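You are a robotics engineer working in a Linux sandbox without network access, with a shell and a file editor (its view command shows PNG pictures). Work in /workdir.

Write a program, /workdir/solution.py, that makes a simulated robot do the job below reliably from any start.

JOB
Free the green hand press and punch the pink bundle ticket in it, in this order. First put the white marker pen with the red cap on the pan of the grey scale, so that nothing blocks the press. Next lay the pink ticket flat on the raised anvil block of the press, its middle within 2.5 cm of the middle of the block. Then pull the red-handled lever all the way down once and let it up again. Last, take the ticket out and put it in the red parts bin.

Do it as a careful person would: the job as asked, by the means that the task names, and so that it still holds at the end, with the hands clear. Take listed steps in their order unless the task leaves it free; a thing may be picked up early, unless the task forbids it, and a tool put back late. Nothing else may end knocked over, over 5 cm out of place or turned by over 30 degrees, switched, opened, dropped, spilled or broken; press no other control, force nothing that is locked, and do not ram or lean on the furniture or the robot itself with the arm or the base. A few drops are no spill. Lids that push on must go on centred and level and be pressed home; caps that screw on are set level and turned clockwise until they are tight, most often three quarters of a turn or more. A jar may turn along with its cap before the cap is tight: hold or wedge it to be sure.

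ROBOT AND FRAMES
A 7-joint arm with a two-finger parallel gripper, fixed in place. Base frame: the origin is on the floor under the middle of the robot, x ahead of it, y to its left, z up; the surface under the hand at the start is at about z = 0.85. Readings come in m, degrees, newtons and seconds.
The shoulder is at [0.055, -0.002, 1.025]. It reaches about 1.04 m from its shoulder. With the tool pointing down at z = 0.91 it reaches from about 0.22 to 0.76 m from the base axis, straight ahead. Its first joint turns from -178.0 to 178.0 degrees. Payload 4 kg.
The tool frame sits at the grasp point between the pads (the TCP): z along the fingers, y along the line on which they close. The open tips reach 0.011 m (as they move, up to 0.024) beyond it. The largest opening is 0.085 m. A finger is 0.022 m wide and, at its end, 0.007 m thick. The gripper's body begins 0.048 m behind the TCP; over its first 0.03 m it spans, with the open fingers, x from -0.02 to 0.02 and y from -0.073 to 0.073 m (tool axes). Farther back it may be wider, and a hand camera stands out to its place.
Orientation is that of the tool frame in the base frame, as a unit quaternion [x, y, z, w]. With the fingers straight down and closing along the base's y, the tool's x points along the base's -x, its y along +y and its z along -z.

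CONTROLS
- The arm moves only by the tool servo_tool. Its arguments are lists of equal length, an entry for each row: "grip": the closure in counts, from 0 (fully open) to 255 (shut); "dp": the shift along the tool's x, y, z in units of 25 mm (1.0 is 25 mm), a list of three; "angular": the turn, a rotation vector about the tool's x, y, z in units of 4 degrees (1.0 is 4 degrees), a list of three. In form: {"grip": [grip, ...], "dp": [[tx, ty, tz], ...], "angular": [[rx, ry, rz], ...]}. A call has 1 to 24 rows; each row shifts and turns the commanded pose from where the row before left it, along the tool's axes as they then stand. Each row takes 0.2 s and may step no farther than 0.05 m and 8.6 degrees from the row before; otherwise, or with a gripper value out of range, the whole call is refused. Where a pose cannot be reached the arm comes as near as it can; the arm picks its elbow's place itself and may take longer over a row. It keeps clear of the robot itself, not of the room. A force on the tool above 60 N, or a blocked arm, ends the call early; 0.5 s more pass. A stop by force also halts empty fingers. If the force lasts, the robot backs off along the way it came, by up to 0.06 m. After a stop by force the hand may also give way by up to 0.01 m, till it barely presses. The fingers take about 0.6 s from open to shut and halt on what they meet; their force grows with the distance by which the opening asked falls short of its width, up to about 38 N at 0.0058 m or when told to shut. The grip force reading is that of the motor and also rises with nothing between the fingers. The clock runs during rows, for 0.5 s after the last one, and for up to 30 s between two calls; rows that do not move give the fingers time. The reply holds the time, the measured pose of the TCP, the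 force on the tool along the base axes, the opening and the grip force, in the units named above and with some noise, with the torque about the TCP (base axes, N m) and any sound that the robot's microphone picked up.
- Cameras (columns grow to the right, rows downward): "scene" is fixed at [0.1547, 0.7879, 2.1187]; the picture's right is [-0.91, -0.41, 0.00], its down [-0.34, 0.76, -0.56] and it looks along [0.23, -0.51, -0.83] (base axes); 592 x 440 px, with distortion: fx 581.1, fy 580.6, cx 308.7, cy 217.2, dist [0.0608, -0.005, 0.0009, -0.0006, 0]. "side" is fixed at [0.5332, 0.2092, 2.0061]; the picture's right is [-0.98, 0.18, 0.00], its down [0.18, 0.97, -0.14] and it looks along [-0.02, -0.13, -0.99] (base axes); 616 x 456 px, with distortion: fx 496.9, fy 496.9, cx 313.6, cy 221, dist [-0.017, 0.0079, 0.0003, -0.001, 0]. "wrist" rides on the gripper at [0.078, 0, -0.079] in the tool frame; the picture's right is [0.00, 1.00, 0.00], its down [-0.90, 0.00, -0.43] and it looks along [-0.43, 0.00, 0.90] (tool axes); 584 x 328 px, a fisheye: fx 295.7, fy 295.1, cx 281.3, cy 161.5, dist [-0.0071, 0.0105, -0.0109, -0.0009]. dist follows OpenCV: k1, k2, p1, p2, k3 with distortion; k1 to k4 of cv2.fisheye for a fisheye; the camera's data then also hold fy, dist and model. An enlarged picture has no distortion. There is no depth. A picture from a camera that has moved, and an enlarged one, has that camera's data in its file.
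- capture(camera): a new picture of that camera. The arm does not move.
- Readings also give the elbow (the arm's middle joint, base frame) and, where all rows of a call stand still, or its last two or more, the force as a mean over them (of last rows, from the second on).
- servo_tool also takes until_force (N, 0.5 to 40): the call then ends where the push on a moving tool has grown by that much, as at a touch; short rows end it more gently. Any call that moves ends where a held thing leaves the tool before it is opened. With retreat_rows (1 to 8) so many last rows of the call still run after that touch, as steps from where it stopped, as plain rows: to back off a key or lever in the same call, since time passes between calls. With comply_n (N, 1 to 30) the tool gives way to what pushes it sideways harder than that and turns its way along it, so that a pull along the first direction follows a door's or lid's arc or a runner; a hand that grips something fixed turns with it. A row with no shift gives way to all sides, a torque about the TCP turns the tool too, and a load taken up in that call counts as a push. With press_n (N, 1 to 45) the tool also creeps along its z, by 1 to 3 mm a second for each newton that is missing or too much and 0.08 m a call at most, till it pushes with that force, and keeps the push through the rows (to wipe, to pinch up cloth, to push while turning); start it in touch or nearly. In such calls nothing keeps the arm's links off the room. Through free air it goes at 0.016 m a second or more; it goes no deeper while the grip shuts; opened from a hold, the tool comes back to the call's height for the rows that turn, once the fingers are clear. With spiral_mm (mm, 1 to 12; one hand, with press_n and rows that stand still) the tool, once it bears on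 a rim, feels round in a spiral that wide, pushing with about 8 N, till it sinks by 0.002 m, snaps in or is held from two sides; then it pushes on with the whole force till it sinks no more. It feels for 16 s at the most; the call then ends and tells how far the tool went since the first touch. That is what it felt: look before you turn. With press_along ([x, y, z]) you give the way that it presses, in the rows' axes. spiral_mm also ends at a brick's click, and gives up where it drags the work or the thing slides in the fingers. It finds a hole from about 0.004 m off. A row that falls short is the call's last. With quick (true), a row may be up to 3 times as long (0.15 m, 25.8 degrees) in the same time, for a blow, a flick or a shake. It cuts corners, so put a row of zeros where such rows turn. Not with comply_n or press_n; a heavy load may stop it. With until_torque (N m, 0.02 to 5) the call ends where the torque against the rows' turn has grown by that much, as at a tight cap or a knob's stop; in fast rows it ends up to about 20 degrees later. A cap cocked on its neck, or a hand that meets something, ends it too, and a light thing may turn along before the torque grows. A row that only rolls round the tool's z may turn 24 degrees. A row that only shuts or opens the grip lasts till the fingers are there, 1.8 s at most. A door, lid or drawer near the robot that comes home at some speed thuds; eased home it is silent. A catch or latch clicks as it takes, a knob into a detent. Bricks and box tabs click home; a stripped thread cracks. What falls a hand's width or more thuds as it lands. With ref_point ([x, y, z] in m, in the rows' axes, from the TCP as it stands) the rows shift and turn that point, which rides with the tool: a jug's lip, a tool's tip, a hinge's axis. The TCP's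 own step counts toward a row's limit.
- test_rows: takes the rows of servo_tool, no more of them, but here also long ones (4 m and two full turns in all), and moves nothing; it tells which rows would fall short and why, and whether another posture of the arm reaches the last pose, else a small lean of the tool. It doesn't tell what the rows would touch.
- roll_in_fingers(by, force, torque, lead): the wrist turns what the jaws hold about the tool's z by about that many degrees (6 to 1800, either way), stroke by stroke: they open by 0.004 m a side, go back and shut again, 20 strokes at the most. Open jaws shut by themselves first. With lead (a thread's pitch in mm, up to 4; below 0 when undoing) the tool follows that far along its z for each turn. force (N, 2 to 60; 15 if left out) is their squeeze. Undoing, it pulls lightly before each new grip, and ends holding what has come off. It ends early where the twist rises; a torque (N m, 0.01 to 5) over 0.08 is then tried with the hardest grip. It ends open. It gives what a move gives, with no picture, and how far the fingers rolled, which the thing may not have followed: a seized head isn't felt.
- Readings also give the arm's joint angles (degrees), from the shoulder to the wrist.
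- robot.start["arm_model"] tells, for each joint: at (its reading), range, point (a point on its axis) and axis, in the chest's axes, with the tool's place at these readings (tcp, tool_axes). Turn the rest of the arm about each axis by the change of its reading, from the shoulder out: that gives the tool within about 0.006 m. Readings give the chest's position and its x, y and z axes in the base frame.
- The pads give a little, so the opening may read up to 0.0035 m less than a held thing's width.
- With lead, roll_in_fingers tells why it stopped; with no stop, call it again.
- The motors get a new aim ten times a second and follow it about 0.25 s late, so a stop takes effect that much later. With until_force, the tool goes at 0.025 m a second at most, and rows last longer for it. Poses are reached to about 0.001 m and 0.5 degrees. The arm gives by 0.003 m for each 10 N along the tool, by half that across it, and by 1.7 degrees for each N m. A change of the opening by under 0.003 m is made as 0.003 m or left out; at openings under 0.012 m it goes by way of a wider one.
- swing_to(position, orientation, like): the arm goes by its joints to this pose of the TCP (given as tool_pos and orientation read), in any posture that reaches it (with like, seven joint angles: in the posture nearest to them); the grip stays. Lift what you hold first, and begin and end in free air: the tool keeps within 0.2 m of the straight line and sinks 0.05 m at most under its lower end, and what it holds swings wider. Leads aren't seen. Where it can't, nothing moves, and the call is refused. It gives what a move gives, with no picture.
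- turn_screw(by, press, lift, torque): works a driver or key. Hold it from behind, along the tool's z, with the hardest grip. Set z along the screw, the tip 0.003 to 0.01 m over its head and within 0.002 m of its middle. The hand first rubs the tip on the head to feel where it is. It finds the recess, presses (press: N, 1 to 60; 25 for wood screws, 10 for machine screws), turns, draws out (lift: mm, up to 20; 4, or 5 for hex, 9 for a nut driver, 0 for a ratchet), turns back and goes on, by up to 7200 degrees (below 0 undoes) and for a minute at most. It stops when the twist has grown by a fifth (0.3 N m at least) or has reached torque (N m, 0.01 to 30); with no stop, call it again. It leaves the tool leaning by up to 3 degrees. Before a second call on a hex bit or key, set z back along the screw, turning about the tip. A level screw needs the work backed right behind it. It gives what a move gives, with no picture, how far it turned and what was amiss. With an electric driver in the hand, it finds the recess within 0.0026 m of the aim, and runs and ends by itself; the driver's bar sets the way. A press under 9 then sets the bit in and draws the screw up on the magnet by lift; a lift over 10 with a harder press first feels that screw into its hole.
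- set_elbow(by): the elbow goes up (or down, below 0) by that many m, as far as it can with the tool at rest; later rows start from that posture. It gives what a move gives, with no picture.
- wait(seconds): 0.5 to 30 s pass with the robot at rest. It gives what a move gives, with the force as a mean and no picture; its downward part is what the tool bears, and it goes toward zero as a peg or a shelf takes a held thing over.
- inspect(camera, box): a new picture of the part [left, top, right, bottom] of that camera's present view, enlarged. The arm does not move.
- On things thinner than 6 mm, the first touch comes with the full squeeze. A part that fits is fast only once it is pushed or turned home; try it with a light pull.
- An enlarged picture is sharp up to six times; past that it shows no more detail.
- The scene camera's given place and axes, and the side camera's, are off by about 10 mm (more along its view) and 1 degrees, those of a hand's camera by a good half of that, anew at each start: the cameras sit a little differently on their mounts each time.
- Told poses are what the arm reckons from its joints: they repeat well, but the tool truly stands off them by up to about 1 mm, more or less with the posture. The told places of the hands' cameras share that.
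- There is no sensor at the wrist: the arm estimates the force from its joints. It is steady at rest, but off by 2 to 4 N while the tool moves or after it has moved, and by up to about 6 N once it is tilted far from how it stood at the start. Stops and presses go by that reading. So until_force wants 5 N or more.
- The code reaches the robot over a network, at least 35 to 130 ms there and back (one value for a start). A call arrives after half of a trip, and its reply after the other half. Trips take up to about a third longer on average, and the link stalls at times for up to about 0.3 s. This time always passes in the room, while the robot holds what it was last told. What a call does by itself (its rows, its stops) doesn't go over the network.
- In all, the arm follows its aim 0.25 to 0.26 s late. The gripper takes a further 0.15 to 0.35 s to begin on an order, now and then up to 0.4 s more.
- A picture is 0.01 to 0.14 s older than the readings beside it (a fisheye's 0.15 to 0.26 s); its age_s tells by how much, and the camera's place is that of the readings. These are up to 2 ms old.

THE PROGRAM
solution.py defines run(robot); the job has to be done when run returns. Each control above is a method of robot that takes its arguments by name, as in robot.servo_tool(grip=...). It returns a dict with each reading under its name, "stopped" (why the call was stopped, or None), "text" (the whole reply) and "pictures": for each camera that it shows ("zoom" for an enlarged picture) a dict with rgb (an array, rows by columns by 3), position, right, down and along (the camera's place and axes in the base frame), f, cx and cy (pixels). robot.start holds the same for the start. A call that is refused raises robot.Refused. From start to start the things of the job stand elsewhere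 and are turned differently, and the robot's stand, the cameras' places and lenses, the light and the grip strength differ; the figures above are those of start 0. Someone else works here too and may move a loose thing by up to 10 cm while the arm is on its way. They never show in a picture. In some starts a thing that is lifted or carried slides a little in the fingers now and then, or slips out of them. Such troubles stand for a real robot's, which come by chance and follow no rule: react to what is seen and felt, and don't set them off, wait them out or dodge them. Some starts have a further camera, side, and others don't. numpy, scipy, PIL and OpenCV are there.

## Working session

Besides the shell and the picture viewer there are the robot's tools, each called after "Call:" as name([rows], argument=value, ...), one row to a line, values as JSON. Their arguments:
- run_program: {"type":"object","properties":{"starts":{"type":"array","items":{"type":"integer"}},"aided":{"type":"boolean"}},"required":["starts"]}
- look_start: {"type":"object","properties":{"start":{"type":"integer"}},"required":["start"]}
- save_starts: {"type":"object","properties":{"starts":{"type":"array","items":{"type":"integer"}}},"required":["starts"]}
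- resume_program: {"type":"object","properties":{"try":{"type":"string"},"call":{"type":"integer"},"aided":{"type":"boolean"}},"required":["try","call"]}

Start 0 reads:
t: 0.0
tool_pos: [0.3717, -0.0378, 1.1294]
orientation: [0.0, 1.0, 0.0, 0.0]
wrist_force: [0.0, 0.0, 0.0]
torque: [0.0, 0.0, 0.0]
grip_width: 0.0851
finger_force: 0.0
joint angles: [-72.9, 30.4, -106.1, 89.8, 29.5, 98.2, 149.0]
elbow: [0.1078, -0.2031, 1.391]
chest position: [0.0, -0.0001, 1.0249]
chest axes: [[1.0, 0.0, 0.0], [0.0, 1.0, 0.0], [0.0, 0.0, 1.0]]
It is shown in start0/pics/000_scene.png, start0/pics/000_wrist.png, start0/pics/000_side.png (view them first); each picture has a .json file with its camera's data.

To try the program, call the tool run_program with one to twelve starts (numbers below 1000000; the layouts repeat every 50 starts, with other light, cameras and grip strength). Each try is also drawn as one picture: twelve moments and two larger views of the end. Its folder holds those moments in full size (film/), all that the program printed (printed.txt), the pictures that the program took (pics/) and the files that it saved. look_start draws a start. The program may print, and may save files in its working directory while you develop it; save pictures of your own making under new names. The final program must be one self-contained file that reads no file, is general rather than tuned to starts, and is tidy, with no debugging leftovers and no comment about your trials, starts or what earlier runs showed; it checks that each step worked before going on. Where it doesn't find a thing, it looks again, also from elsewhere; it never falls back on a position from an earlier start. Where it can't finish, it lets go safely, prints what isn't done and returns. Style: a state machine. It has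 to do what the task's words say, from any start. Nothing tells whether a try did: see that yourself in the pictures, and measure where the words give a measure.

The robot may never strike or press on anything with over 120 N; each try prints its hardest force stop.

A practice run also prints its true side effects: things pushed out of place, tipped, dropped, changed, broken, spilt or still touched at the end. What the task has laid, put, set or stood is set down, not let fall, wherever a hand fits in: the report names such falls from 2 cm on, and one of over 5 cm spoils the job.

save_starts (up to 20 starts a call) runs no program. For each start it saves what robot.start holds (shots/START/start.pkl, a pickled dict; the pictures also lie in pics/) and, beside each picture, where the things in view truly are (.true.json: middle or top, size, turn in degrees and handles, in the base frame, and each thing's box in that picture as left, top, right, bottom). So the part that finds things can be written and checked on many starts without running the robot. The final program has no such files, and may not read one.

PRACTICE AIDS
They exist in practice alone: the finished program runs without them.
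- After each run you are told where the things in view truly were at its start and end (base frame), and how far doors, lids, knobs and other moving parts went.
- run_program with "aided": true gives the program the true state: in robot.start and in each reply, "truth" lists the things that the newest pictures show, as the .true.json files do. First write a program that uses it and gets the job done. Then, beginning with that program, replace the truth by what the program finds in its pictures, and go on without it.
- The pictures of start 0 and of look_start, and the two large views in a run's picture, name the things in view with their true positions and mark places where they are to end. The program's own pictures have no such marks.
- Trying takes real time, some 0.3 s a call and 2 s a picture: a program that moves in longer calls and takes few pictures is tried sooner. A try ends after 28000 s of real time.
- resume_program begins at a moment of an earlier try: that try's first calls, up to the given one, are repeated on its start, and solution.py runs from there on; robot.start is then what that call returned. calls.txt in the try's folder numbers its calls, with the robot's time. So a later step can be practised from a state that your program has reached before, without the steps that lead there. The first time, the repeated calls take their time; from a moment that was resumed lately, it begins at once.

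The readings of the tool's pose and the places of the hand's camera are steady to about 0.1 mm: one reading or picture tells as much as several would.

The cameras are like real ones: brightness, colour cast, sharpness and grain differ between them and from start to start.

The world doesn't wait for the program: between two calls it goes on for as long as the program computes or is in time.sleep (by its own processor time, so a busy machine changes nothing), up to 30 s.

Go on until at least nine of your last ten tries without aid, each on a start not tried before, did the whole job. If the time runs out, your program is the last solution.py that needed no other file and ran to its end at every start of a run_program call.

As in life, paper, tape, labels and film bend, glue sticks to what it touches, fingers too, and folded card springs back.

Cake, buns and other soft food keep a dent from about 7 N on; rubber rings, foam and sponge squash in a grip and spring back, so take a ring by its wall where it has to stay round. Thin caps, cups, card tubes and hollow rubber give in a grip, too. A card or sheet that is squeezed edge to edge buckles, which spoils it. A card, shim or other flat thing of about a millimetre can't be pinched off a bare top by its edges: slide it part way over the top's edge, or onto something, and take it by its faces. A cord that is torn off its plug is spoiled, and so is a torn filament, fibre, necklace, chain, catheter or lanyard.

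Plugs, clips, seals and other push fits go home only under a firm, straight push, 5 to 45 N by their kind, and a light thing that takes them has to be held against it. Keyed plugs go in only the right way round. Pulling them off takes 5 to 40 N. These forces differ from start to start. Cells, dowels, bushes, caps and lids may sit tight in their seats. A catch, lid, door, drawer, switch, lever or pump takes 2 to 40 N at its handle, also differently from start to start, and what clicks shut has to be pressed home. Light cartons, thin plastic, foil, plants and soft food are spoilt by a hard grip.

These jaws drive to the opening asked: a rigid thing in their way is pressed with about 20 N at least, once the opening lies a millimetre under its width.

```bash
cd /workdir; ls -laR . | head -50; cat start0/pics/*.json; nproc; python3 -c "import numpy, scipy, cv2, PIL; print(numpy.__version__, scipy.__version__, cv2.__version__, PIL.__version__)"; python3 --version; pip list 2>/dev/null
```

```text
.:
total 16
drwxr-xr-x  4 agent agent 4096 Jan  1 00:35 .
drwxr-xr-x 22 root  root  4096 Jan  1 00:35 ..
drwxr-xr-x  2 agent agent 4096 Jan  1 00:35 pics
drwxr-xr-x  3 agent agent 4096 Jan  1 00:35 start0

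./pics:
total 8
drwxr-xr-x 2 agent agent 4096 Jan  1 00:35 .
drwxr-xr-x 4 agent agent 4096 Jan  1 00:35 ..

./start0:
total 12
drwxr-xr-x 3 agent agent 4096 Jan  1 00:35 .
drwxr-xr-x 4 agent agent 4096 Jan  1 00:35 ..
drwxr-xr-x 2 agent agent 4096 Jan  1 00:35 pics

./start0/pics:
total 1048
drwxr-xr-x 2 agent agent   4096 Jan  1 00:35 .
drwxr-xr-x 3 agent agent   4096 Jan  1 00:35 ..
-rw-r--r-- 1 agent agent    275 Jan  1  1970 000_scene.json
-rw-r--r-- 1 agent agent 362499 Jan  1  1970 000_scene.png
-rw-r--r-- 1 agent agent    274 Jan  1  1970 000_side.json
-rw-r--r-- 1 agent agent 423223 Jan  1  1970 000_side.png
-rw-r--r-- 1 agent agent    269 Jan  1  1970 000_wrist.json
-rw-r--r-- 1 agent agent 259076 Jan  1  1970 000_wrist.png
{"position": [0.1547, 0.7879, 2.1187], "right": [-0.9127, -0.4087, 0.0], "down": [-0.3394, 0.758, -0.557], "along": [0.2277, -0.5083, -0.8305], "f": 581.1, "cx": 308.7, "cy": 217.2, "fy": 580.6, "dist": [0.0608, -0.005, 0.0009, -0.0006, 0], "model": "radial", "age_s": 0.111}{"position": [0.5332, 0.2092, 2.0061], "right": [-0.9839, 0.1786, 0.0], "down": [0.1769, 0.9746, -0.137], "along": [-0.0245, -0.1348, -0.9906], "f": 496.9, "cx": 313.6, "cy": 221.0, "fy": 496.9, "dist": [-0.017, 0.0079, 0.0003, -0.001, 0], "model": "radial", "age_s": 0.122}{"position": [0.2935, -0.0375, 1.208], "right": [0.0004, 1.0, 0.0002], "down": [0.902, -0.0005, 0.4317], "along": [0.4317, -0.0, -0.902], "f": 295.7, "cx": 281.3, "cy": 161.5, "fy": 295.1, "dist": [-0.0071, 0.0105, -0.0109, -0.0009], "model": "fisheye", "age_s": 0.248}2
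2.3.5 1.16.1 4.12.0 12.3.0
Python 3.13.15
```

View /workdir/start0/pics/000_scene.png

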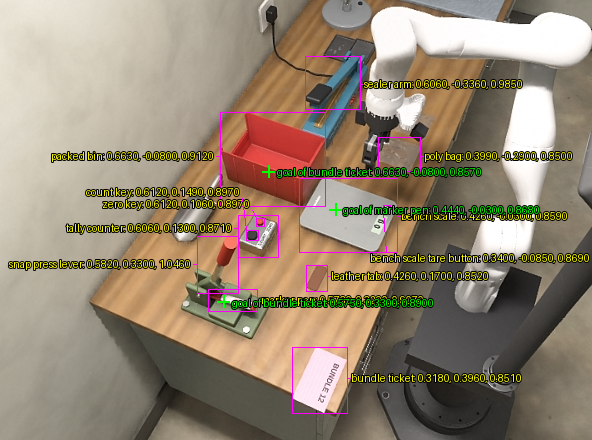

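View /workdir/start0/pics/000_wrist.png

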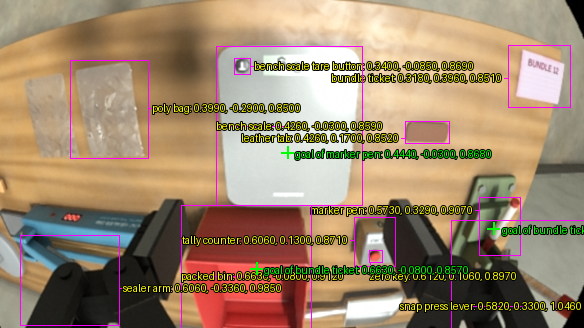

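View /workdir/start0/pics/000_side.png

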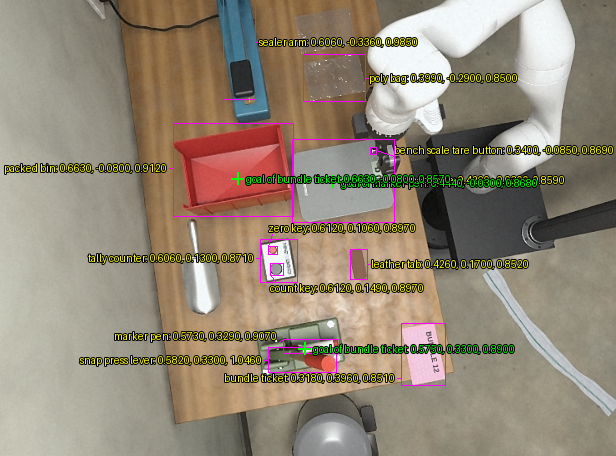

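Call:
save_starts(starts=[0,1,2,3,4,5,6,7,8,9,10,11,12,13,14,15,16,17,18,19])

```text
shots/0: start.pkl, pics/000_scene.true.json, pics/000_wrist.true.json, pics/000_side.true.json
shots/1: start.pkl, pics/000_scene.true.json, pics/000_wrist.true.json, pics/000_side.true.json
shots/2: start.pkl, pics/000_scene.true.json, pics/000_wrist.true.json, pics/000_side.true.json
shots/3: start.pkl, pics/000_scene.true.json, pics/000_wrist.true.json, pics/000_side.true.json
shots/4: start.pkl, pics/000_scene.true.json, pics/000_wrist.true.json, pics/000_side.true.json
shots/5: start.pkl, pics/000_scene.true.json, pics/000_wrist.true.json, pics/000_side.true.json
shots/6: start.pkl, pics/000_scene.true.json, pics/000_wrist.true.json, pics/000_side.true.json
shots/7: start.pkl, pics/000_scene.true.json, pics/000_wrist.true.json, pics/000_side.true.json
shots/8: start.pkl, pics/000_scene.true.json, pics/000_wrist.true.json, pics/000_side.true.json
shots/9: start.pkl, pics/000_scene.true.json, pics/000_wrist.true.json, pics/000_side.true.json
shots/10: start.pkl, pics/000_scene.true.json, pics/000_wrist.true.json, pics/000_side.true.json
shots/11: start.pkl, pics/000_scene.true.json, pics/000_wrist.true.json, pics/000_side.true.json
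shots/12: start.pkl, pics/000_scene.true.json, pics/000_wrist.true.json, pics/000_side.true.json
shots/13: start.pkl, pics/000_scene.true.json, pics/000_wrist.true.json, pics/000_side.true.json
shots/14: start.pkl, pics/000_scene.true.json, pics/000_wrist.true.json, pics/000_side.true.json
shots/15: start.pkl, pics/000_scene.true.json, pics/000_wrist.true.json, pics/000_side.true.json
shots/16: start.pkl, pics/000_scene.true.json, pics/000_wrist.true.json, pics/000_side.true.json
shots/17: start.pkl, pics/000_scene.true.json, pics/000_wrist.true.json, pics/000_side.true.json
shots/18: start.pkl, pics/000_scene.true.json, pics/000_wrist.true.json, pics/000_side.true.json
shots/19: start.pkl, pics/000_scene.true.json, pics/000_wrist.true.json, pics/000_side.true.json
```

```bash
cd /workdir; ls -R shots/0 ; python3 -c "
import json
for c in ['scene','wrist','side']:
    d=json.load(open(f'shots/0/pics/000_{c}.true.json'))
    print(c); print(json.dumps(d))
"; python3 -c "
import pickle
d=pickle.load(open('shots/0/start.pkl','rb'))
for k,v in d.items():
    if k=='pictures':
        for c,p in v.items(): print(c,{a:(b.shape if hasattr(b,'shape') and a=='rgb' else b) for a,b in p.items()})
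    else: print(k,v)
"
```

```text
shots/0:
pics
start.pkl

shots/0/pics:
000_scene.json
000_scene.png
000_scene.true.json
000_side.json
000_side.png
000_side.true.json
000_wrist.json
000_wrist.png
000_wrist.true.json
scene
{"time_s": 0.0, "things": [{"name": "marker pen", "centre": [0.573, 0.329, 0.907], "size": [0.135, 0.02, 0.018], "yaw": 1.0, "tilt": 13, "foot_top_z": [0.884, 0.931], "box": [208, 289, 257, 311]}, {"name": "bench scale pan", "top": [0.444, -0.03, 0.868], "size": [0.146, 0.14], "yaw": -90.0}, {"name": "bundle ticket", "centre": [0.318, 0.396, 0.851], "size": [0.127, 0.076, 0.002], "yaw": 90.0, "tilt": 0, "foot_top_z": [0.85, 0.852], "box": [292, 347, 347, 413]}, {"name": "snap press anvil", "top": [0.591, 0.33, 0.89], "size": [0.08, 0.036], "yaw": -90.0}, {"name": "snap press lever", "centre": [0.582, 0.33, 1.046], "handles": [[0.546, 0.33, 1.143]], "moves": "turns", "axis": [0.0, -1.0, 0.0], "pivot": [0.636, 0.33, 0.925], "now": -55.0, "shut_open": [-55.0, 0.0], "box": [197, 236, 238, 293]}, {"name": "packed bin", "centre": [0.663, -0.08, 0.912], "size": [0.15, 0.235, 0.125], "yaw": 90.0, "tilt": 0, "foot_top_z": [0.85, 0.975], "handles": [[0.777, -0.08, 0.915]], "box": [220, 112, 325, 206]}, {"name": "bench scale tare button", "centre": [0.34, -0.085, 0.869], "handles": [[0.34, -0.085, 0.871]], "moves": "slides", "axis": [0.0, 0.0, -1.0], "now": -0.0, "shut_open": [0.0, 0.002], "box": [383, 205, 390, 211]}, {"name": "bench scale", "centre": [0.426, -0.03, 0.859], "size": [0.17, 0.22, 0.018], "yaw": -90.0, "tilt": 0, "foot_top_z": [0.85, 0.868], "box": [299, 178, 397, 252]}, {"name": "leather tab", "centre": [0.426, 0.17, 0.852], "size": [0.07, 0.03, 0.003], "yaw": -90.0, "tilt": 0, "foot_top_z": [0.85, 0.853], "box": [306, 265, 327, 291]}, {"name":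 "zero key", "centre": [0.612, 0.106, 0.897], "handles": [[0.612, 0.106, 0.902]], "moves": "slides", "axis": [0.0, 0.0, -1.0], "now": -0.0, "shut_open": [0.0, 0.005], "box": [256, 218, 264, 226]}, {"name": "poly bag", "centre": [0.399, -0.29, 0.85], "corners": [[0.466, -0.24, 0.85], [0.326, -0.24, 0.85], [0.326, -0.34, 0.851], [0.466, -0.34, 0.85]], "top_z": 0.852, "own_corners": [[0.326, -0.24, 0.85], [0.326, -0.34, 0.851], [0.466, -0.34, 0.85], [0.466, -0.24, 0.85]], "lies_open": 1.0, "box": [378, 137, 420, 171]}, {"name": "count key", "centre": [0.612, 0.149, 0.897], "handles": [[0.612, 0.149, 0.902]], "moves": "slides", "axis": [0.0, 0.0, -1.0], "now": -0.0, "shut_open": [0.0, 0.005], "box": [246, 230, 258, 240]}, {"name": "tally counter", "centre": [0.606, 0.13, 0.871], "size": [0.09, 0.07, 0.042], "yaw": -90.0, "tilt": 0, "foot_top_z": [0.85, 0.892], "box": [238, 215, 278, 257]}, {"name": "sealer arm", "centre": [0.606, -0.336, 0.985], "handles": [[0.606, -0.248, 1.036]], "moves": "turns", "axis": [-1.0, 0.0, 0.0], "pivot": [0.606, -0.505, 0.935], "now": -16.0, "shut_open": [-16.0, 0.0], "box": [305, 56, 360, 109]}]}
wrist
{"time_s": 0.0, "things": [{"name": "marker pen", "centre": [0.573, 0.329, 0.907], "size": [0.135, 0.02, 0.018], "yaw": 1.0, "tilt": 13, "foot_top_z": [0.884, 0.931], "box": [479, 197, 520, 255]}, {"name": "bench scale pan", "top": [0.444, -0.03, 0.868], "size": [0.146, 0.14], "yaw": -90.0}, {"name": "bundle ticket", "centre": [0.318, 0.396, 0.851], "size": [0.127, 0.076, 0.002], "yaw": 90.0, "tilt": 0, "foot_top_z": [0.85, 0.852], "box": [508, 45, 570, 107]}, {"name": "snap press anvil", "top": [0.591, 0.33, 0.89], "size": [0.08, 0.036], "yaw": -90.0}, {"name": "snap press lever", "centre": [0.582, 0.33, 1.046], "handles": [[0.546, 0.33, 1.143]],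 "moves": "turns", "axis": [0.0, -1.0, 0.0], "pivot": [0.636, 0.33, 0.925], "now": -55.0, "shut_open": [-55.0, 0.0], "box": [451, 220, 607, 394]}, {"name": "packed bin", "centre": [0.663, -0.08, 0.912], "size": [0.15, 0.235, 0.125], "yaw": 90.0, "tilt": 0, "foot_top_z": [0.85, 0.975], "handles": [[0.777, -0.08, 0.915]], "box": [181, 205, 311, 344]}, {"name": "bench scale tare button", "centre": [0.34, -0.085, 0.869], "handles": [[0.34, -0.085, 0.871]], "moves": "slides", "axis": [0.0, 0.0, -1.0], "now": -0.0, "shut_open": [0.0, 0.002], "box": [234, 58, 250, 74]}, {"name": "bench scale", "centre": [0.426, -0.03, 0.859], "size": [0.17, 0.22, 0.018], "yaw": -90.0, "tilt": 0, "foot_top_z": [0.85, 0.868], "box": [216, 46, 362, 205]}, {"name": "leather tab", "centre": [0.426, 0.17, 0.852], "size": [0.07, 0.03, 0.003], "yaw": -90.0, "tilt": 0, "foot_top_z": [0.85, 0.853], "box": [405, 121, 449, 143]}, {"name": "zero key", "centre": [0.612, 0.106, 0.897], "handles": [[0.612, 0.106, 0.902]], "moves": "slides", "axis": [0.0, 0.0, -1.0], "now": -0.0, "shut_open": [0.0, 0.005], "box": [369, 250, 382, 262]}, {"name": "poly bag", "centre": [0.399, -0.29, 0.85], "corners": [[0.466, -0.24, 0.85], [0.326, -0.24, 0.85], [0.326, -0.34, 0.851], [0.466, -0.34, 0.85]], "top_z": 0.852, "own_corners": [[0.326, -0.24, 0.85], [0.326, -0.34, 0.851], [0.466, -0.34, 0.85], [0.466, -0.24, 0.85]], "lies_open": 1.0, "box": [70, 60, 148, 158]}, {"name": "count key", "centre": [0.612, 0.149, 0.897], "handles": [[0.612, 0.149, 0.902]], "moves": "slides", "axis": [0.0, 0.0, -1.0], "now": -0.0, "shut_open": [0.0, 0.005]}, {"name": "tally counter", "centre": [0.606, 0.13, 0.871], "size": [0.09, 0.07, 0.042], "yaw": -90.0, "tilt": 0, "foot_top_z": [0.85, 0.892], "box": [354, 217, 395, 266]}, {"name": "sealer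 arm", "centre": [0.606, -0.336, 0.985], "handles": [[0.606, -0.248, 1.036]], "moves": "turns", "axis": [-1.0, 0.0, 0.0], "pivot": [0.606, -0.505, 0.935], "now": -16.0, "shut_open": [-16.0, 0.0], "box": [20, 235, 119, 325]}]}
side
{"time_s": 0.0, "things": [{"name": "marker pen", "centre": [0.573, 0.329, 0.907], "size": [0.135, 0.02, 0.018], "yaw": 1.0, "tilt": 13, "foot_top_z": [0.884, 0.931], "box": [283, 339, 339, 353]}, {"name": "bench scale pan", "top": [0.444, -0.03, 0.868], "size": [0.146, 0.14], "yaw": -90.0}, {"name": "bundle ticket", "centre": [0.318, 0.396, 0.851], "size": [0.127, 0.076, 0.002], "yaw": 90.0, "tilt": 0, "foot_top_z": [0.85, 0.852], "box": [401, 323, 445, 385]}, {"name": "snap press anvil", "top": [0.591, 0.33, 0.89], "size": [0.08, 0.036], "yaw": -90.0}, {"name": "snap press lever", "centre": [0.582, 0.33, 1.046], "handles": [[0.546, 0.33, 1.143]], "moves": "turns", "axis": [0.0, -1.0, 0.0], "pivot": [0.636, 0.33, 0.925], "now": -55.0, "shut_open": [-55.0, 0.0], "box": [268, 347, 336, 372]}, {"name": "packed bin", "centre": [0.663, -0.08, 0.912], "size": [0.15, 0.235, 0.125], "yaw": 90.0, "tilt": 0, "foot_top_z": [0.85, 0.975], "handles": [[0.777, -0.08, 0.915]], "box": [173, 123, 293, 216]}, {"name": "bench scale tare button", "centre": [0.34, -0.085, 0.869], "handles": [[0.34, -0.085, 0.871]], "moves": "slides", "axis": [0.0, 0.0, -1.0], "now": -0.0, "shut_open": [0.0, 0.002], "box": [370, 147, 376, 154]}, {"name": "bench scale", "centre": [0.426, -0.03, 0.859], "size": [0.17, 0.22, 0.018], "yaw": -90.0, "tilt": 0, "foot_top_z": [0.85, 0.868], "box": [292, 139, 394, 222]}, {"name": "leather tab", "centre": [0.426, 0.17, 0.852], "size": [0.07, 0.03, 0.003], "yaw": -90.0, "tilt": 0, "foot_top_z": [0.85, 0.853], "box": [350, 249, 367, 279]}, {"name":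 "zero key", "centre": [0.612, 0.106, 0.897], "handles": [[0.612, 0.106, 0.902]], "moves": "slides", "axis": [0.0, 0.0, -1.0], "now": -0.0, "shut_open": [0.0, 0.005], "box": [268, 246, 277, 254]}, {"name": "poly bag", "centre": [0.399, -0.29, 0.85], "corners": [[0.466, -0.24, 0.85], [0.326, -0.24, 0.85], [0.326, -0.34, 0.851], [0.466, -0.34, 0.85]], "top_z": 0.852, "own_corners": [[0.326, -0.24, 0.85], [0.326, -0.34, 0.851], [0.466, -0.34, 0.85], [0.466, -0.24, 0.85]], "lies_open": 1.0, "box": [303, 54, 365, 101]}, {"name": "count key", "centre": [0.612, 0.149, 0.897], "handles": [[0.612, 0.149, 0.902]], "moves": "slides", "axis": [0.0, 0.0, -1.0], "now": -0.0, "shut_open": [0.0, 0.005], "box": [270, 263, 283, 275]}, {"name": "tally counter", "centre": [0.606, 0.13, 0.871], "size": [0.09, 0.07, 0.042], "yaw": -90.0, "tilt": 0, "foot_top_z": [0.85, 0.892], "box": [260, 239, 297, 282]}, {"name": "sealer arm", "centre": [0.606, -0.336, 0.985], "handles": [[0.606, -0.248, 1.036]], "moves": "turns", "axis": [-1.0, 0.0, 0.0], "pivot": [0.606, -0.505, 0.935], "now": -16.0, "shut_open": [-16.0, 0.0], "box": [223, -15, 255, 99]}]}
stopped None
text t: 0.0
tool_pos: [0.3717, -0.0378, 1.1294]
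orientation: [0.0, 1.0, 0.0, 0.0]
wrist_force: [0.0, 0.0, 0.0]
torque: [0.0, 0.0, 0.0]
grip_width: 0.0851
finger_force: 0.0
joint angles: [-72.9, 30.4, -106.1, 89.8, 29.5, 98.2, 149.0]
elbow: [0.1078, -0.2031, 1.391]
chest position: [0.0, -0.0001, 1.0249]
chest axes: [[1.0, 0.0, 0.0], [0.0, 1.0, 0.0], [0.0, 0.0, 1.0]]
t 0.0
tool_pos [0.3717, -0.0378, 1.1294]
orientation [0.0, 1.0, 0.0, 0.0]
wrist_force [0.0, 0.0, 0.0]
torque [0.0, 0.0, 0.0]
grip_width 0.0851
finger_force 0.0
joint angles [-72.9, 30.4, -106.1, 89.8, 29.5, 98.2, 149.0]
elbow [0.1078, -0.2031, 1.391]
chest position [0.0, -0.0001, 1.0249]
chest axes [[1.0, 0.0, 0.0], [0.0, 1.0, 0.0], [0.0, 0.0, 1.0]]
scene {'position': array([0.1547, 0.7879, 2.1187]), 'right': array([-0.9127, -0.4087,  0.    ]), 'down': array([-0.3394,  0.758 , -0.557 ]), 'along': array([ 0.2277, -0.5083, -0.8305]), 'f': 581.1, 'cx': 308.7, 'cy': 217.2, 'fy': 580.6, 'dist': array([ 0.0608, -0.005 ,  0.0009, -0.0006,  0.    ]), 'model': 'radial', 'age_s': 0.111, 'rgb': (440, 592, 3)}
wrist {'position': array([ 0.2935, -0.0375,  1.208 ]), 'right': array([4.e-04, 1.e+00, 2.e-04]), 'down': array([ 9.020e-01, -5.000e-04,  4.317e-01]), 'along': array([ 0.4317, -0.    , -0.902 ]), 'f': 295.7, 'cx': 281.3, 'cy': 161.5, 'fy': 295.1, 'dist': array([-0.0071,  0.0105, -0.0109, -0.0009]), 'model': 'fisheye', 'age_s': 0.248, 'rgb': (328, 584, 3)}
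side {'position': array([0.5332, 0.2092, 2.0061]), 'right': array([-0.9839,  0.1786,  0.    ]), 'down': array([ 0.1769,  0.9746, -0.137 ]), 'along': array([-0.0245, -0.1348, -0.9906]), 'f': 496.9, 'cx': 313.6, 'cy': 221.0, 'fy': 496.9, 'dist': array([-0.017 ,  0.0079,  0.0003, -0.001 ,  0.    ]), 'model': 'radial', 'age_s': 0.122, 'rgb': (456, 616, 3)}
arm_model {'at': [-72.91, 30.43, -106.07, 89.79, 29.45, 98.2, 149.03], 'range': [[-175.0, 175.0], [-126.0, 126.0], [-175.0, 175.0], [2.0, 145.0], [-175.0, 175.0], [-117.0, 117.0], [-175.0, 175.0]], 'point': [[0.06, 0.0, -0.1284], [0.0549, -0.0016, 0.0], [0.0801, -0.1053, 0.1814], [0.1082, -0.2026, 0.3659], [0.2818, -0.092, 0.3989], [0.3717, -0.038, 0.4141], [0.3717, -0.0378, 0.2466]], 'axis': [[0.0, 0.0, 1.0], [0.9558, 0.2939, 0.0], [-0.1489, 0.4841, -0.8623], [-0.5081, 0.7106, 0.4866], [-0.8489, -0.5088, -0.1434], [-0.5141, 0.8577, 0.0], [-0.0007, -0.0004, 1.0]], 'slides': [False, False, False, False, False, False, False], 'tcp': [0.3718, -0.0377, 0.1046], 'tool_axes': [[-1.0, 0.0005, -0.0007], [0.0005, 1.0, 0.0004], [0.0007, 0.0004, -1.0]]}
```

Call:
save_starts(starts=[20,21,22,23,24,25,26,27,28,29,30,31,32,33,34,35,36,37,38,39])

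```text
shots/20: start.pkl, pics/000_scene.true.json, pics/000_wrist.true.json, pics/000_side.true.json
shots/21: start.pkl, pics/000_scene.true.json, pics/000_wrist.true.json, pics/000_side.true.json
shots/22: start.pkl, pics/000_scene.true.json, pics/000_wrist.true.json, pics/000_side.true.json
shots/23: start.pkl, pics/000_scene.true.json, pics/000_wrist.true.json, pics/000_side.true.json
shots/24: start.pkl, pics/000_scene.true.json, pics/000_wrist.true.json, pics/000_side.true.json
shots/25: start.pkl, pics/000_scene.true.json, pics/000_wrist.true.json, pics/000_side.true.json
shots/26: start.pkl, pics/000_scene.true.json, pics/000_wrist.true.json, pics/000_side.true.json
shots/27: start.pkl, pics/000_scene.true.json, pics/000_wrist.true.json, pics/000_side.true.json
shots/28: start.pkl, pics/000_scene.true.json, pics/000_wrist.true.json, pics/000_side.true.json
shots/29: start.pkl, pics/000_scene.true.json, pics/000_wrist.true.json, pics/000_side.true.json
shots/30: start.pkl, pics/000_scene.true.json, pics/000_wrist.true.json, pics/000_side.true.json
shots/31: start.pkl, pics/000_scene.true.json, pics/000_wrist.true.json, pics/000_side.true.json
shots/32: start.pkl, pics/000_scene.true.json, pics/000_wrist.true.json, pics/000_side.true.json
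shots/33: start.pkl, pics/000_scene.true.json, pics/000_wrist.true.json, pics/000_side.true.json
shots/34: start.pkl, pics/000_scene.true.json, pics/000_wrist.true.json, pics/000_side.true.json
shots/35: start.pkl, pics/000_scene.true.json, pics/000_wrist.true.json, pics/000_side.true.json
shots/36: start.pkl, pics/000_scene.true.json, pics/000_wrist.true.json, pics/000_side.true.json
shots/37: start.pkl, pics/000_scene.true.json, pics/000_wrist.true.json, pics/000_side.true.json
shots/38: start.pkl, pics/000_scene.true.json, pics/000_wrist.true.json, pics/000_side.true.json
shots/39: start.pkl, pics/000_scene.true.json, pics/000_wrist.true.json, pics/000_side.true.json
```

```bash
cd /workdir; mkdir -p dev; cat > dev/tab.py <<'E'
import json,pickle,numpy as np
for s in range(40):
    th={}
    for c in ['scene','wrist','side']:
        for t in json.load(open(f'shots/{s}/pics/000_{c}.true.json'))['things']: th[t['name']]=t
    d=pickle.load(open(f'shots/{s}/start.pkl','rb'))
    g=lambda n,k: th.get(n,{}).get(k)
    print(s,'tool',d['tool_pos'],'pen',g('marker pen','centre'),g('marker pen','yaw'),g('marker pen','tilt'),'tk',g('bundle ticket','centre'),g('bundle ticket','yaw'),'anv',g('snap press anvil','top'),g('snap press anvil','yaw'),'ax',g('snap press lever','axis')[:2],'pan',g('bench scale pan','top')[:2],g('bench scale pan','yaw'),'bin',g('packed bin','centre')[:2],g('packed bin','yaw'))
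E
python3 dev/tab.py
cat > dev/mont.py <<'E'
import pickle,sys,numpy as np,cv2
cam=sys.argv[1]; ss=list(map(int,sys.argv[3:]))
ims=[]
for s in ss:
    d=pickle.load(open(f'shots/{s}/start.pkl','rb'))
    im=d['pictures'][cam]['rgb'][:,:,::-1].copy()
    cv2.putText(im,str(s),(5,25),0,0.8,(0,255,255),2); ims.append(im)
H=max(i.shape[0] for i in ims);W=max(i.shape[1] for i in ims)
n=3
out=np.zeros((H*((len(ims)+n-1)//n),W*n,3),np.uint8)
for k,i in enumerate(ims): out[k//n*H:k//n*H+i.shape[0],k%n*W:k%n*W+i.shape[1]]=i
cv2.imwrite(sys.argv[2],out)
E
python3 dev/mont.py scene dev/m1.png 0 1 2 3 4 5 6 7 8; python3 dev/mont.py wrist dev/m2.png 0 1 2 3 4 5 6 7 8 9 10 11
```

```text
0 tool [0.3717, -0.0378, 1.1294] pen [0.573, 0.329, 0.907] 1.0 13 tk [0.318, 0.396, 0.851] 90.0 anv [0.591, 0.33, 0.89] -90.0 ax [0.0, -1.0] pan [0.444, -0.03] -90.0 bin [0.663, -0.08] 90.0
1 tool [0.3737, -0.0123, 1.1292] pen [0.523, 0.379, 0.907] 1.0 13 tk [0.299, 0.308, 0.851] 90.0 anv [0.541, 0.38, 0.89] -90.0 ax [0.0, -1.0] pan [0.394, 0.02] -90.0 bin [0.613, -0.03] 90.0
2 tool [0.3721, 0.0256, 1.1294] pen [0.638, -0.173, 0.907] -44.0 13 tk [0.44, 0.021, 0.851] 45.0 anv [0.651, -0.185, 0.89] -135.0 ax [-0.71, -0.71] pan [0.293, -0.335] -135.0 bin [0.412, -0.525] 45.0
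3 tool [0.3724, -0.0315, 1.1293] pen [0.523, 0.379, 0.907] 1.0 13 tk [0.305, 0.281, 0.851] 90.0 anv [0.541, 0.38, 0.89] -90.0 ax [0.0, -1.0] pan [0.394, 0.02] -90.0 bin [0.74, -0.207] 176.0
4 tool [0.3737, 0.0009, 1.1295] pen [0.523, 0.429, 0.907] 1.0 13 tk [0.461, 0.288, 0.851] 90.0 anv [0.541, 0.43, 0.89] -90.0 ax [0.0, -1.0] pan [0.394, 0.07] -90.0 bin [0.613, 0.02] 90.0
5 tool [0.3718, -0.037, 1.1291] pen [0.523, 0.329, 0.907] 1.0 13 tk [0.394, 0.349, 0.851] 90.0 anv [0.541, 0.33, 0.89] -90.0 ax [0.0, -1.0] pan [0.394, -0.03] -90.0 bin [0.65, -0.107] 89.0
6 tool [0.3702, -0.0543, 1.1293] pen [0.523, 0.329, 0.907] 1.0 13 tk [0.251, 0.171, 0.851] 90.0 anv [0.541, 0.33, 0.89] -90.0 ax [0.0, -1.0] pan [0.394, -0.03] -90.0 bin [0.722, -0.183] 161.0
7 tool [0.3732, 0.0018, 1.129] pen [0.429, -0.473, 0.907] -89.0 13 tk [0.306, -0.209, 0.851] 0.0 anv [0.43, -0.491, 0.89] 180.0 ax [-1.0, 0.0] pan [0.07, -0.344] 180.0 bin [0.02, -0.563] 0.0
8 tool [0.3736, 0.0069, 1.1297] pen [0.429, -0.473, 0.907] -89.0 13 tk [0.361, -0.205, 0.851] 0.0 anv [0.43, -0.491, 0.89] 180.0 ax [-1.0, 0.0] pan [0.07, -0.344] 180.0 bin [0.02, -0.563] 0.0
9 tool [0.4992, -0.0019, 1.1293] pen [0.573, 0.429, 0.907] 1.0 13 tk [0.332, 0.325, 0.851] 90.0 anv [0.591, 0.43, 0.89] -90.0 ax [0.0, -1.0] pan [0.444, 0.07] -90.0 bin [0.663, 0.02] 90.0
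10 tool [0.3732, -0.0075, 1.1292] pen [0.523, 0.379, 0.907] 1.0 13 tk [0.323, 0.388, 0.851] 90.0 anv [0.541, 0.38, 0.89] -90.0 ax [0.0, -1.0] pan [0.394, 0.02] -90.0 bin [0.613, -0.03] 90.0
11 tool [0.4908, -0.089, 1.129] pen [0.523, 0.329, 0.907] 1.0 13 tk [0.453, 0.164, 0.851] 90.0 anv [0.541, 0.33, 0.89] -90.0 ax [0.0, -1.0] pan [0.394, -0.03] -90.0 bin [0.708, -0.258] -5.0
12 tool [0.3726, -0.0289, 1.1292] pen [0.573, 0.379, 0.907] 1.0 13 tk [0.343, 0.218, 0.851] 90.0 anv [0.591, 0.38, 0.89] -90.0 ax [0.0, -1.0] pan [0.444, 0.02] -90.0 bin [0.663, -0.03] 90.0
13 tool [0.3741, 0.0, 1.1294] pen [0.573, 0.429, 0.907] 1.0 13 tk [0.452, 0.431, 0.851] 90.0 anv [0.591, 0.43, 0.89] -90.0 ax [0.0, -1.0] pan [0.444, 0.07] -90.0 bin [0.663, 0.02] 90.0
14 tool [0.3736, -0.0114, 1.1294] pen [0.523, 0.379, 0.907] 1.0 13 tk [0.322, 0.328, 0.851] 90.0 anv [0.541, 0.38, 0.89] -90.0 ax [0.0, -1.0] pan [0.394, 0.02] -90.0 bin [0.613, -0.03] 90.0
15 tool [0.3727, 0.019, 1.129] pen [0.603, -0.137, 0.907] -44.0 13 tk [0.497, -0.066, 0.851] 45.0 anv [0.616, -0.149, 0.89] -135.0 ax [-0.71, -0.71] pan [0.257, -0.3] -135.0 bin [0.408, -0.646] -42.0
16 tool [0.3701, 0.0409, 1.1292] pen [0.579, -0.523, 0.907] -89.0 13 tk [0.65, -0.351, 0.851] 0.0 anv [0.58, -0.541, 0.89] 180.0 ax [-1.0, 0.0] pan [0.22, -0.394] 180.0 bin [0.029, -0.73] 84.0
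17 tool [0.3737, -0.0082, 1.1294] pen [0.523, 0.379, 0.907] 1.0 13 tk [0.238, 0.333, 0.851] 90.0 anv [0.541, 0.38, 0.89] -90.0 ax [0.0, -1.0] pan [0.394, 0.02] -90.0 bin [0.613, -0.03] 90.0
18 tool [0.3722, -0.0253, 1.1293] pen [0.523, 0.329, 0.907] 1.0 13 tk [0.243, 0.4, 0.851] 90.0 anv [0.541, 0.33, 0.89] -90.0 ax [0.0, -1.0] pan [0.394, -0.03] -90.0 bin [0.613, -0.08] 90.0
19 tool [0.3731, 0.0095, 1.13] pen [0.523, 0.479, 0.907] 1.0 13 tk [0.431, 0.355, 0.851] 90.0 anv [0.541, 0.48, 0.89] -90.0 ax [0.0, -1.0] pan [0.394, 0.12] -90.0 bin [0.736, -0.099] -172.0
20 tool [0.3712, -0.0452, 1.1292] pen [0.523, 0.329, 0.907] 1.0 13 tk [0.447, 0.216, 0.851] 90.0 anv [0.541, 0.33, 0.89] -90.0 ax [0.0, -1.0] pan [0.394, -0.03] -90.0 bin [0.613, -0.08] 90.0
21 tool [0.3703, -0.0484, 1.1291] pen [0.573, 0.329, 0.907] 1.0 13 tk [0.39, 0.314, 0.851] 90.0 anv [0.591, 0.33, 0.89] -90.0 ax [0.0, -1.0] pan [0.444, -0.03] -90.0 bin [0.709, -0.113] 93.0
22 tool [0.3723, -0.0315, 1.1292] pen [0.573, 0.379, 0.907] 1.0 13 tk [0.428, 0.366, 0.851] 90.0 anv [0.591, 0.38, 0.89] -90.0 ax [0.0, -1.0] pan [0.444, 0.02] -90.0 bin [0.763, -0.118] -1.0
23 tool [0.3735, 0.0054, 1.1291] pen [0.429, -0.473, 0.907] -89.0 13 tk [0.351, -0.256, 0.851] 0.0 anv [0.43, -0.491, 0.89] 180.0 ax [-1.0, 0.0] pan [0.07, -0.344] 180.0 bin [0.039, -0.55] -94.0
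24 tool [0.3713, -0.0414, 1.1291] pen [0.573, 0.329, 0.907] 1.0 13 tk [0.416, 0.379, 0.851] 90.0 anv [0.591, 0.33, 0.89] -90.0 ax [0.0, -1.0] pan [0.444, -0.03] -90.0 bin [0.663, -0.08] 90.0
25 tool [0.3729, 0.0036, 1.1289] pen [0.523, 0.429, 0.907] 1.0 13 tk [0.321, 0.316, 0.851] 90.0 anv [0.541, 0.43, 0.89] -90.0 ax [0.0, -1.0] pan [0.394, 0.07] -90.0 bin [0.676, -0.003] 92.0
26 tool [0.3734, -0.0125, 1.1293] pen [0.523, 0.379, 0.907] 1.0 13 tk [0.35, 0.448, 0.851] 90.0 anv [0.541, 0.38, 0.89] -90.0 ax [0.0, -1.0] pan [0.394, 0.02] -90.0 bin [0.732, -0.089] 90.0
27 tool [0.4893, 0.085, 1.1289] pen [0.709, -0.102, 0.907] -44.0 13 tk [0.417, -0.059, 0.851] 45.0 anv [0.722, -0.114, 0.89] -135.0 ax [-0.71, -0.71] pan [0.363, -0.264] -135.0 bin [0.482, -0.455] 45.0
28 tool [0.3734, -0.0149, 1.1292] pen [0.523, 0.429, 0.907] 1.0 13 tk [0.451, 0.251, 0.851] 90.0 anv [0.541, 0.43, 0.89] -90.0 ax [0.0, -1.0] pan [0.394, 0.07] -90.0 bin [0.747, -0.119] -4.0
29 tool [0.3718, 0.0249, 1.129] pen [0.523, 0.479, 0.907] 1.0 13 tk [0.306, 0.285, 0.851] 90.0 anv [0.541, 0.48, 0.89] -90.0 ax [0.0, -1.0] pan [0.394, 0.12] -90.0 bin [0.613, 0.07] 90.0
30 tool [0.3707, -0.0448, 1.1299] pen [0.573, 0.329, 0.907] 1.0 13 tk [0.383, 0.321, 0.851] 90.0 anv [0.591, 0.33, 0.89] -90.0 ax [0.0, -1.0] pan [0.444, -0.03] -90.0 bin [0.663, -0.08] 90.0
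31 tool [0.3734, -0.009, 1.1293] pen [0.523, 0.379, 0.907] 1.0 13 tk [0.389, 0.398, 0.851] 90.0 anv [0.541, 0.38, 0.89] -90.0 ax [0.0, -1.0] pan [0.394, 0.02] -90.0 bin [0.613, -0.03] 90.0
32 tool [0.3738, -0.0042, 1.1294] pen [0.523, 0.379, 0.907] 1.0 13 tk [0.311, 0.43, 0.851] 90.0 anv [0.541, 0.38, 0.89] -90.0 ax [0.0, -1.0] pan [0.394, 0.02] -90.0 bin [0.613, -0.03] 90.0
33 tool [0.4887, 0.0884, 1.1291] pen [0.638, -0.102, 0.907] -44.0 13 tk [0.448, 0.096, 0.851] 45.0 anv [0.651, -0.114, 0.89] -135.0 ax [-0.71, -0.71] pan [0.293, -0.264] -135.0 bin [0.412, -0.455] 45.0
34 tool [0.3736, -0.0111, 1.1293] pen [0.523, 0.379, 0.907] 1.0 13 tk [0.233, 0.411, 0.851] 90.0 anv [0.541, 0.38, 0.89] -90.0 ax [0.0, -1.0] pan [0.394, 0.02] -90.0 bin [0.706, -0.102] 8.0
35 tool [0.3728, 0.025, 1.1287] pen [0.638, -0.173, 0.907] -44.0 13 tk [0.453, 0.052, 0.851] 45.0 anv [0.651, -0.185, 0.89] -135.0 ax [-0.71, -0.71] pan [0.293, -0.335] -135.0 bin [0.403, -0.561] 44.0
36 tool [0.3717, 0.0288, 1.1293] pen [0.523, 0.479, 0.907] 1.0 13 tk [0.268, 0.317, 0.851] 90.0 anv [0.541, 0.48, 0.89] -90.0 ax [0.0, -1.0] pan [0.394, 0.12] -90.0 bin [0.613, 0.07] 90.0
37 tool [0.3728, -0.0144, 1.1297] pen [0.523, 0.379, 0.907] 1.0 13 tk [0.356, 0.415, 0.851] 90.0 anv [0.541, 0.38, 0.89] -90.0 ax [0.0, -1.0] pan [0.394, 0.02] -90.0 bin [0.694, -0.096] -4.0
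38 tool [0.3737, 0.0122, 1.1293] pen [0.638, -0.173, 0.907] -44.0 13 tk [0.439, 0.018, 0.851] 45.0 anv [0.651, -0.185, 0.89] -135.0 ax [-0.71, -0.71] pan [0.293, -0.335] -135.0 bin [0.367, -0.695] 140.0
39 tool [0.372, -0.0346, 1.1295] pen [0.523, 0.329, 0.907] 1.0 13 tk [0.406, 0.343, 0.851] 90.0 anv [0.541, 0.33, 0.89] -90.0 ax [0.0, -1.0] pan [0.394, -0.03] -90.0 bin [0.613, -0.08] 90.0
```

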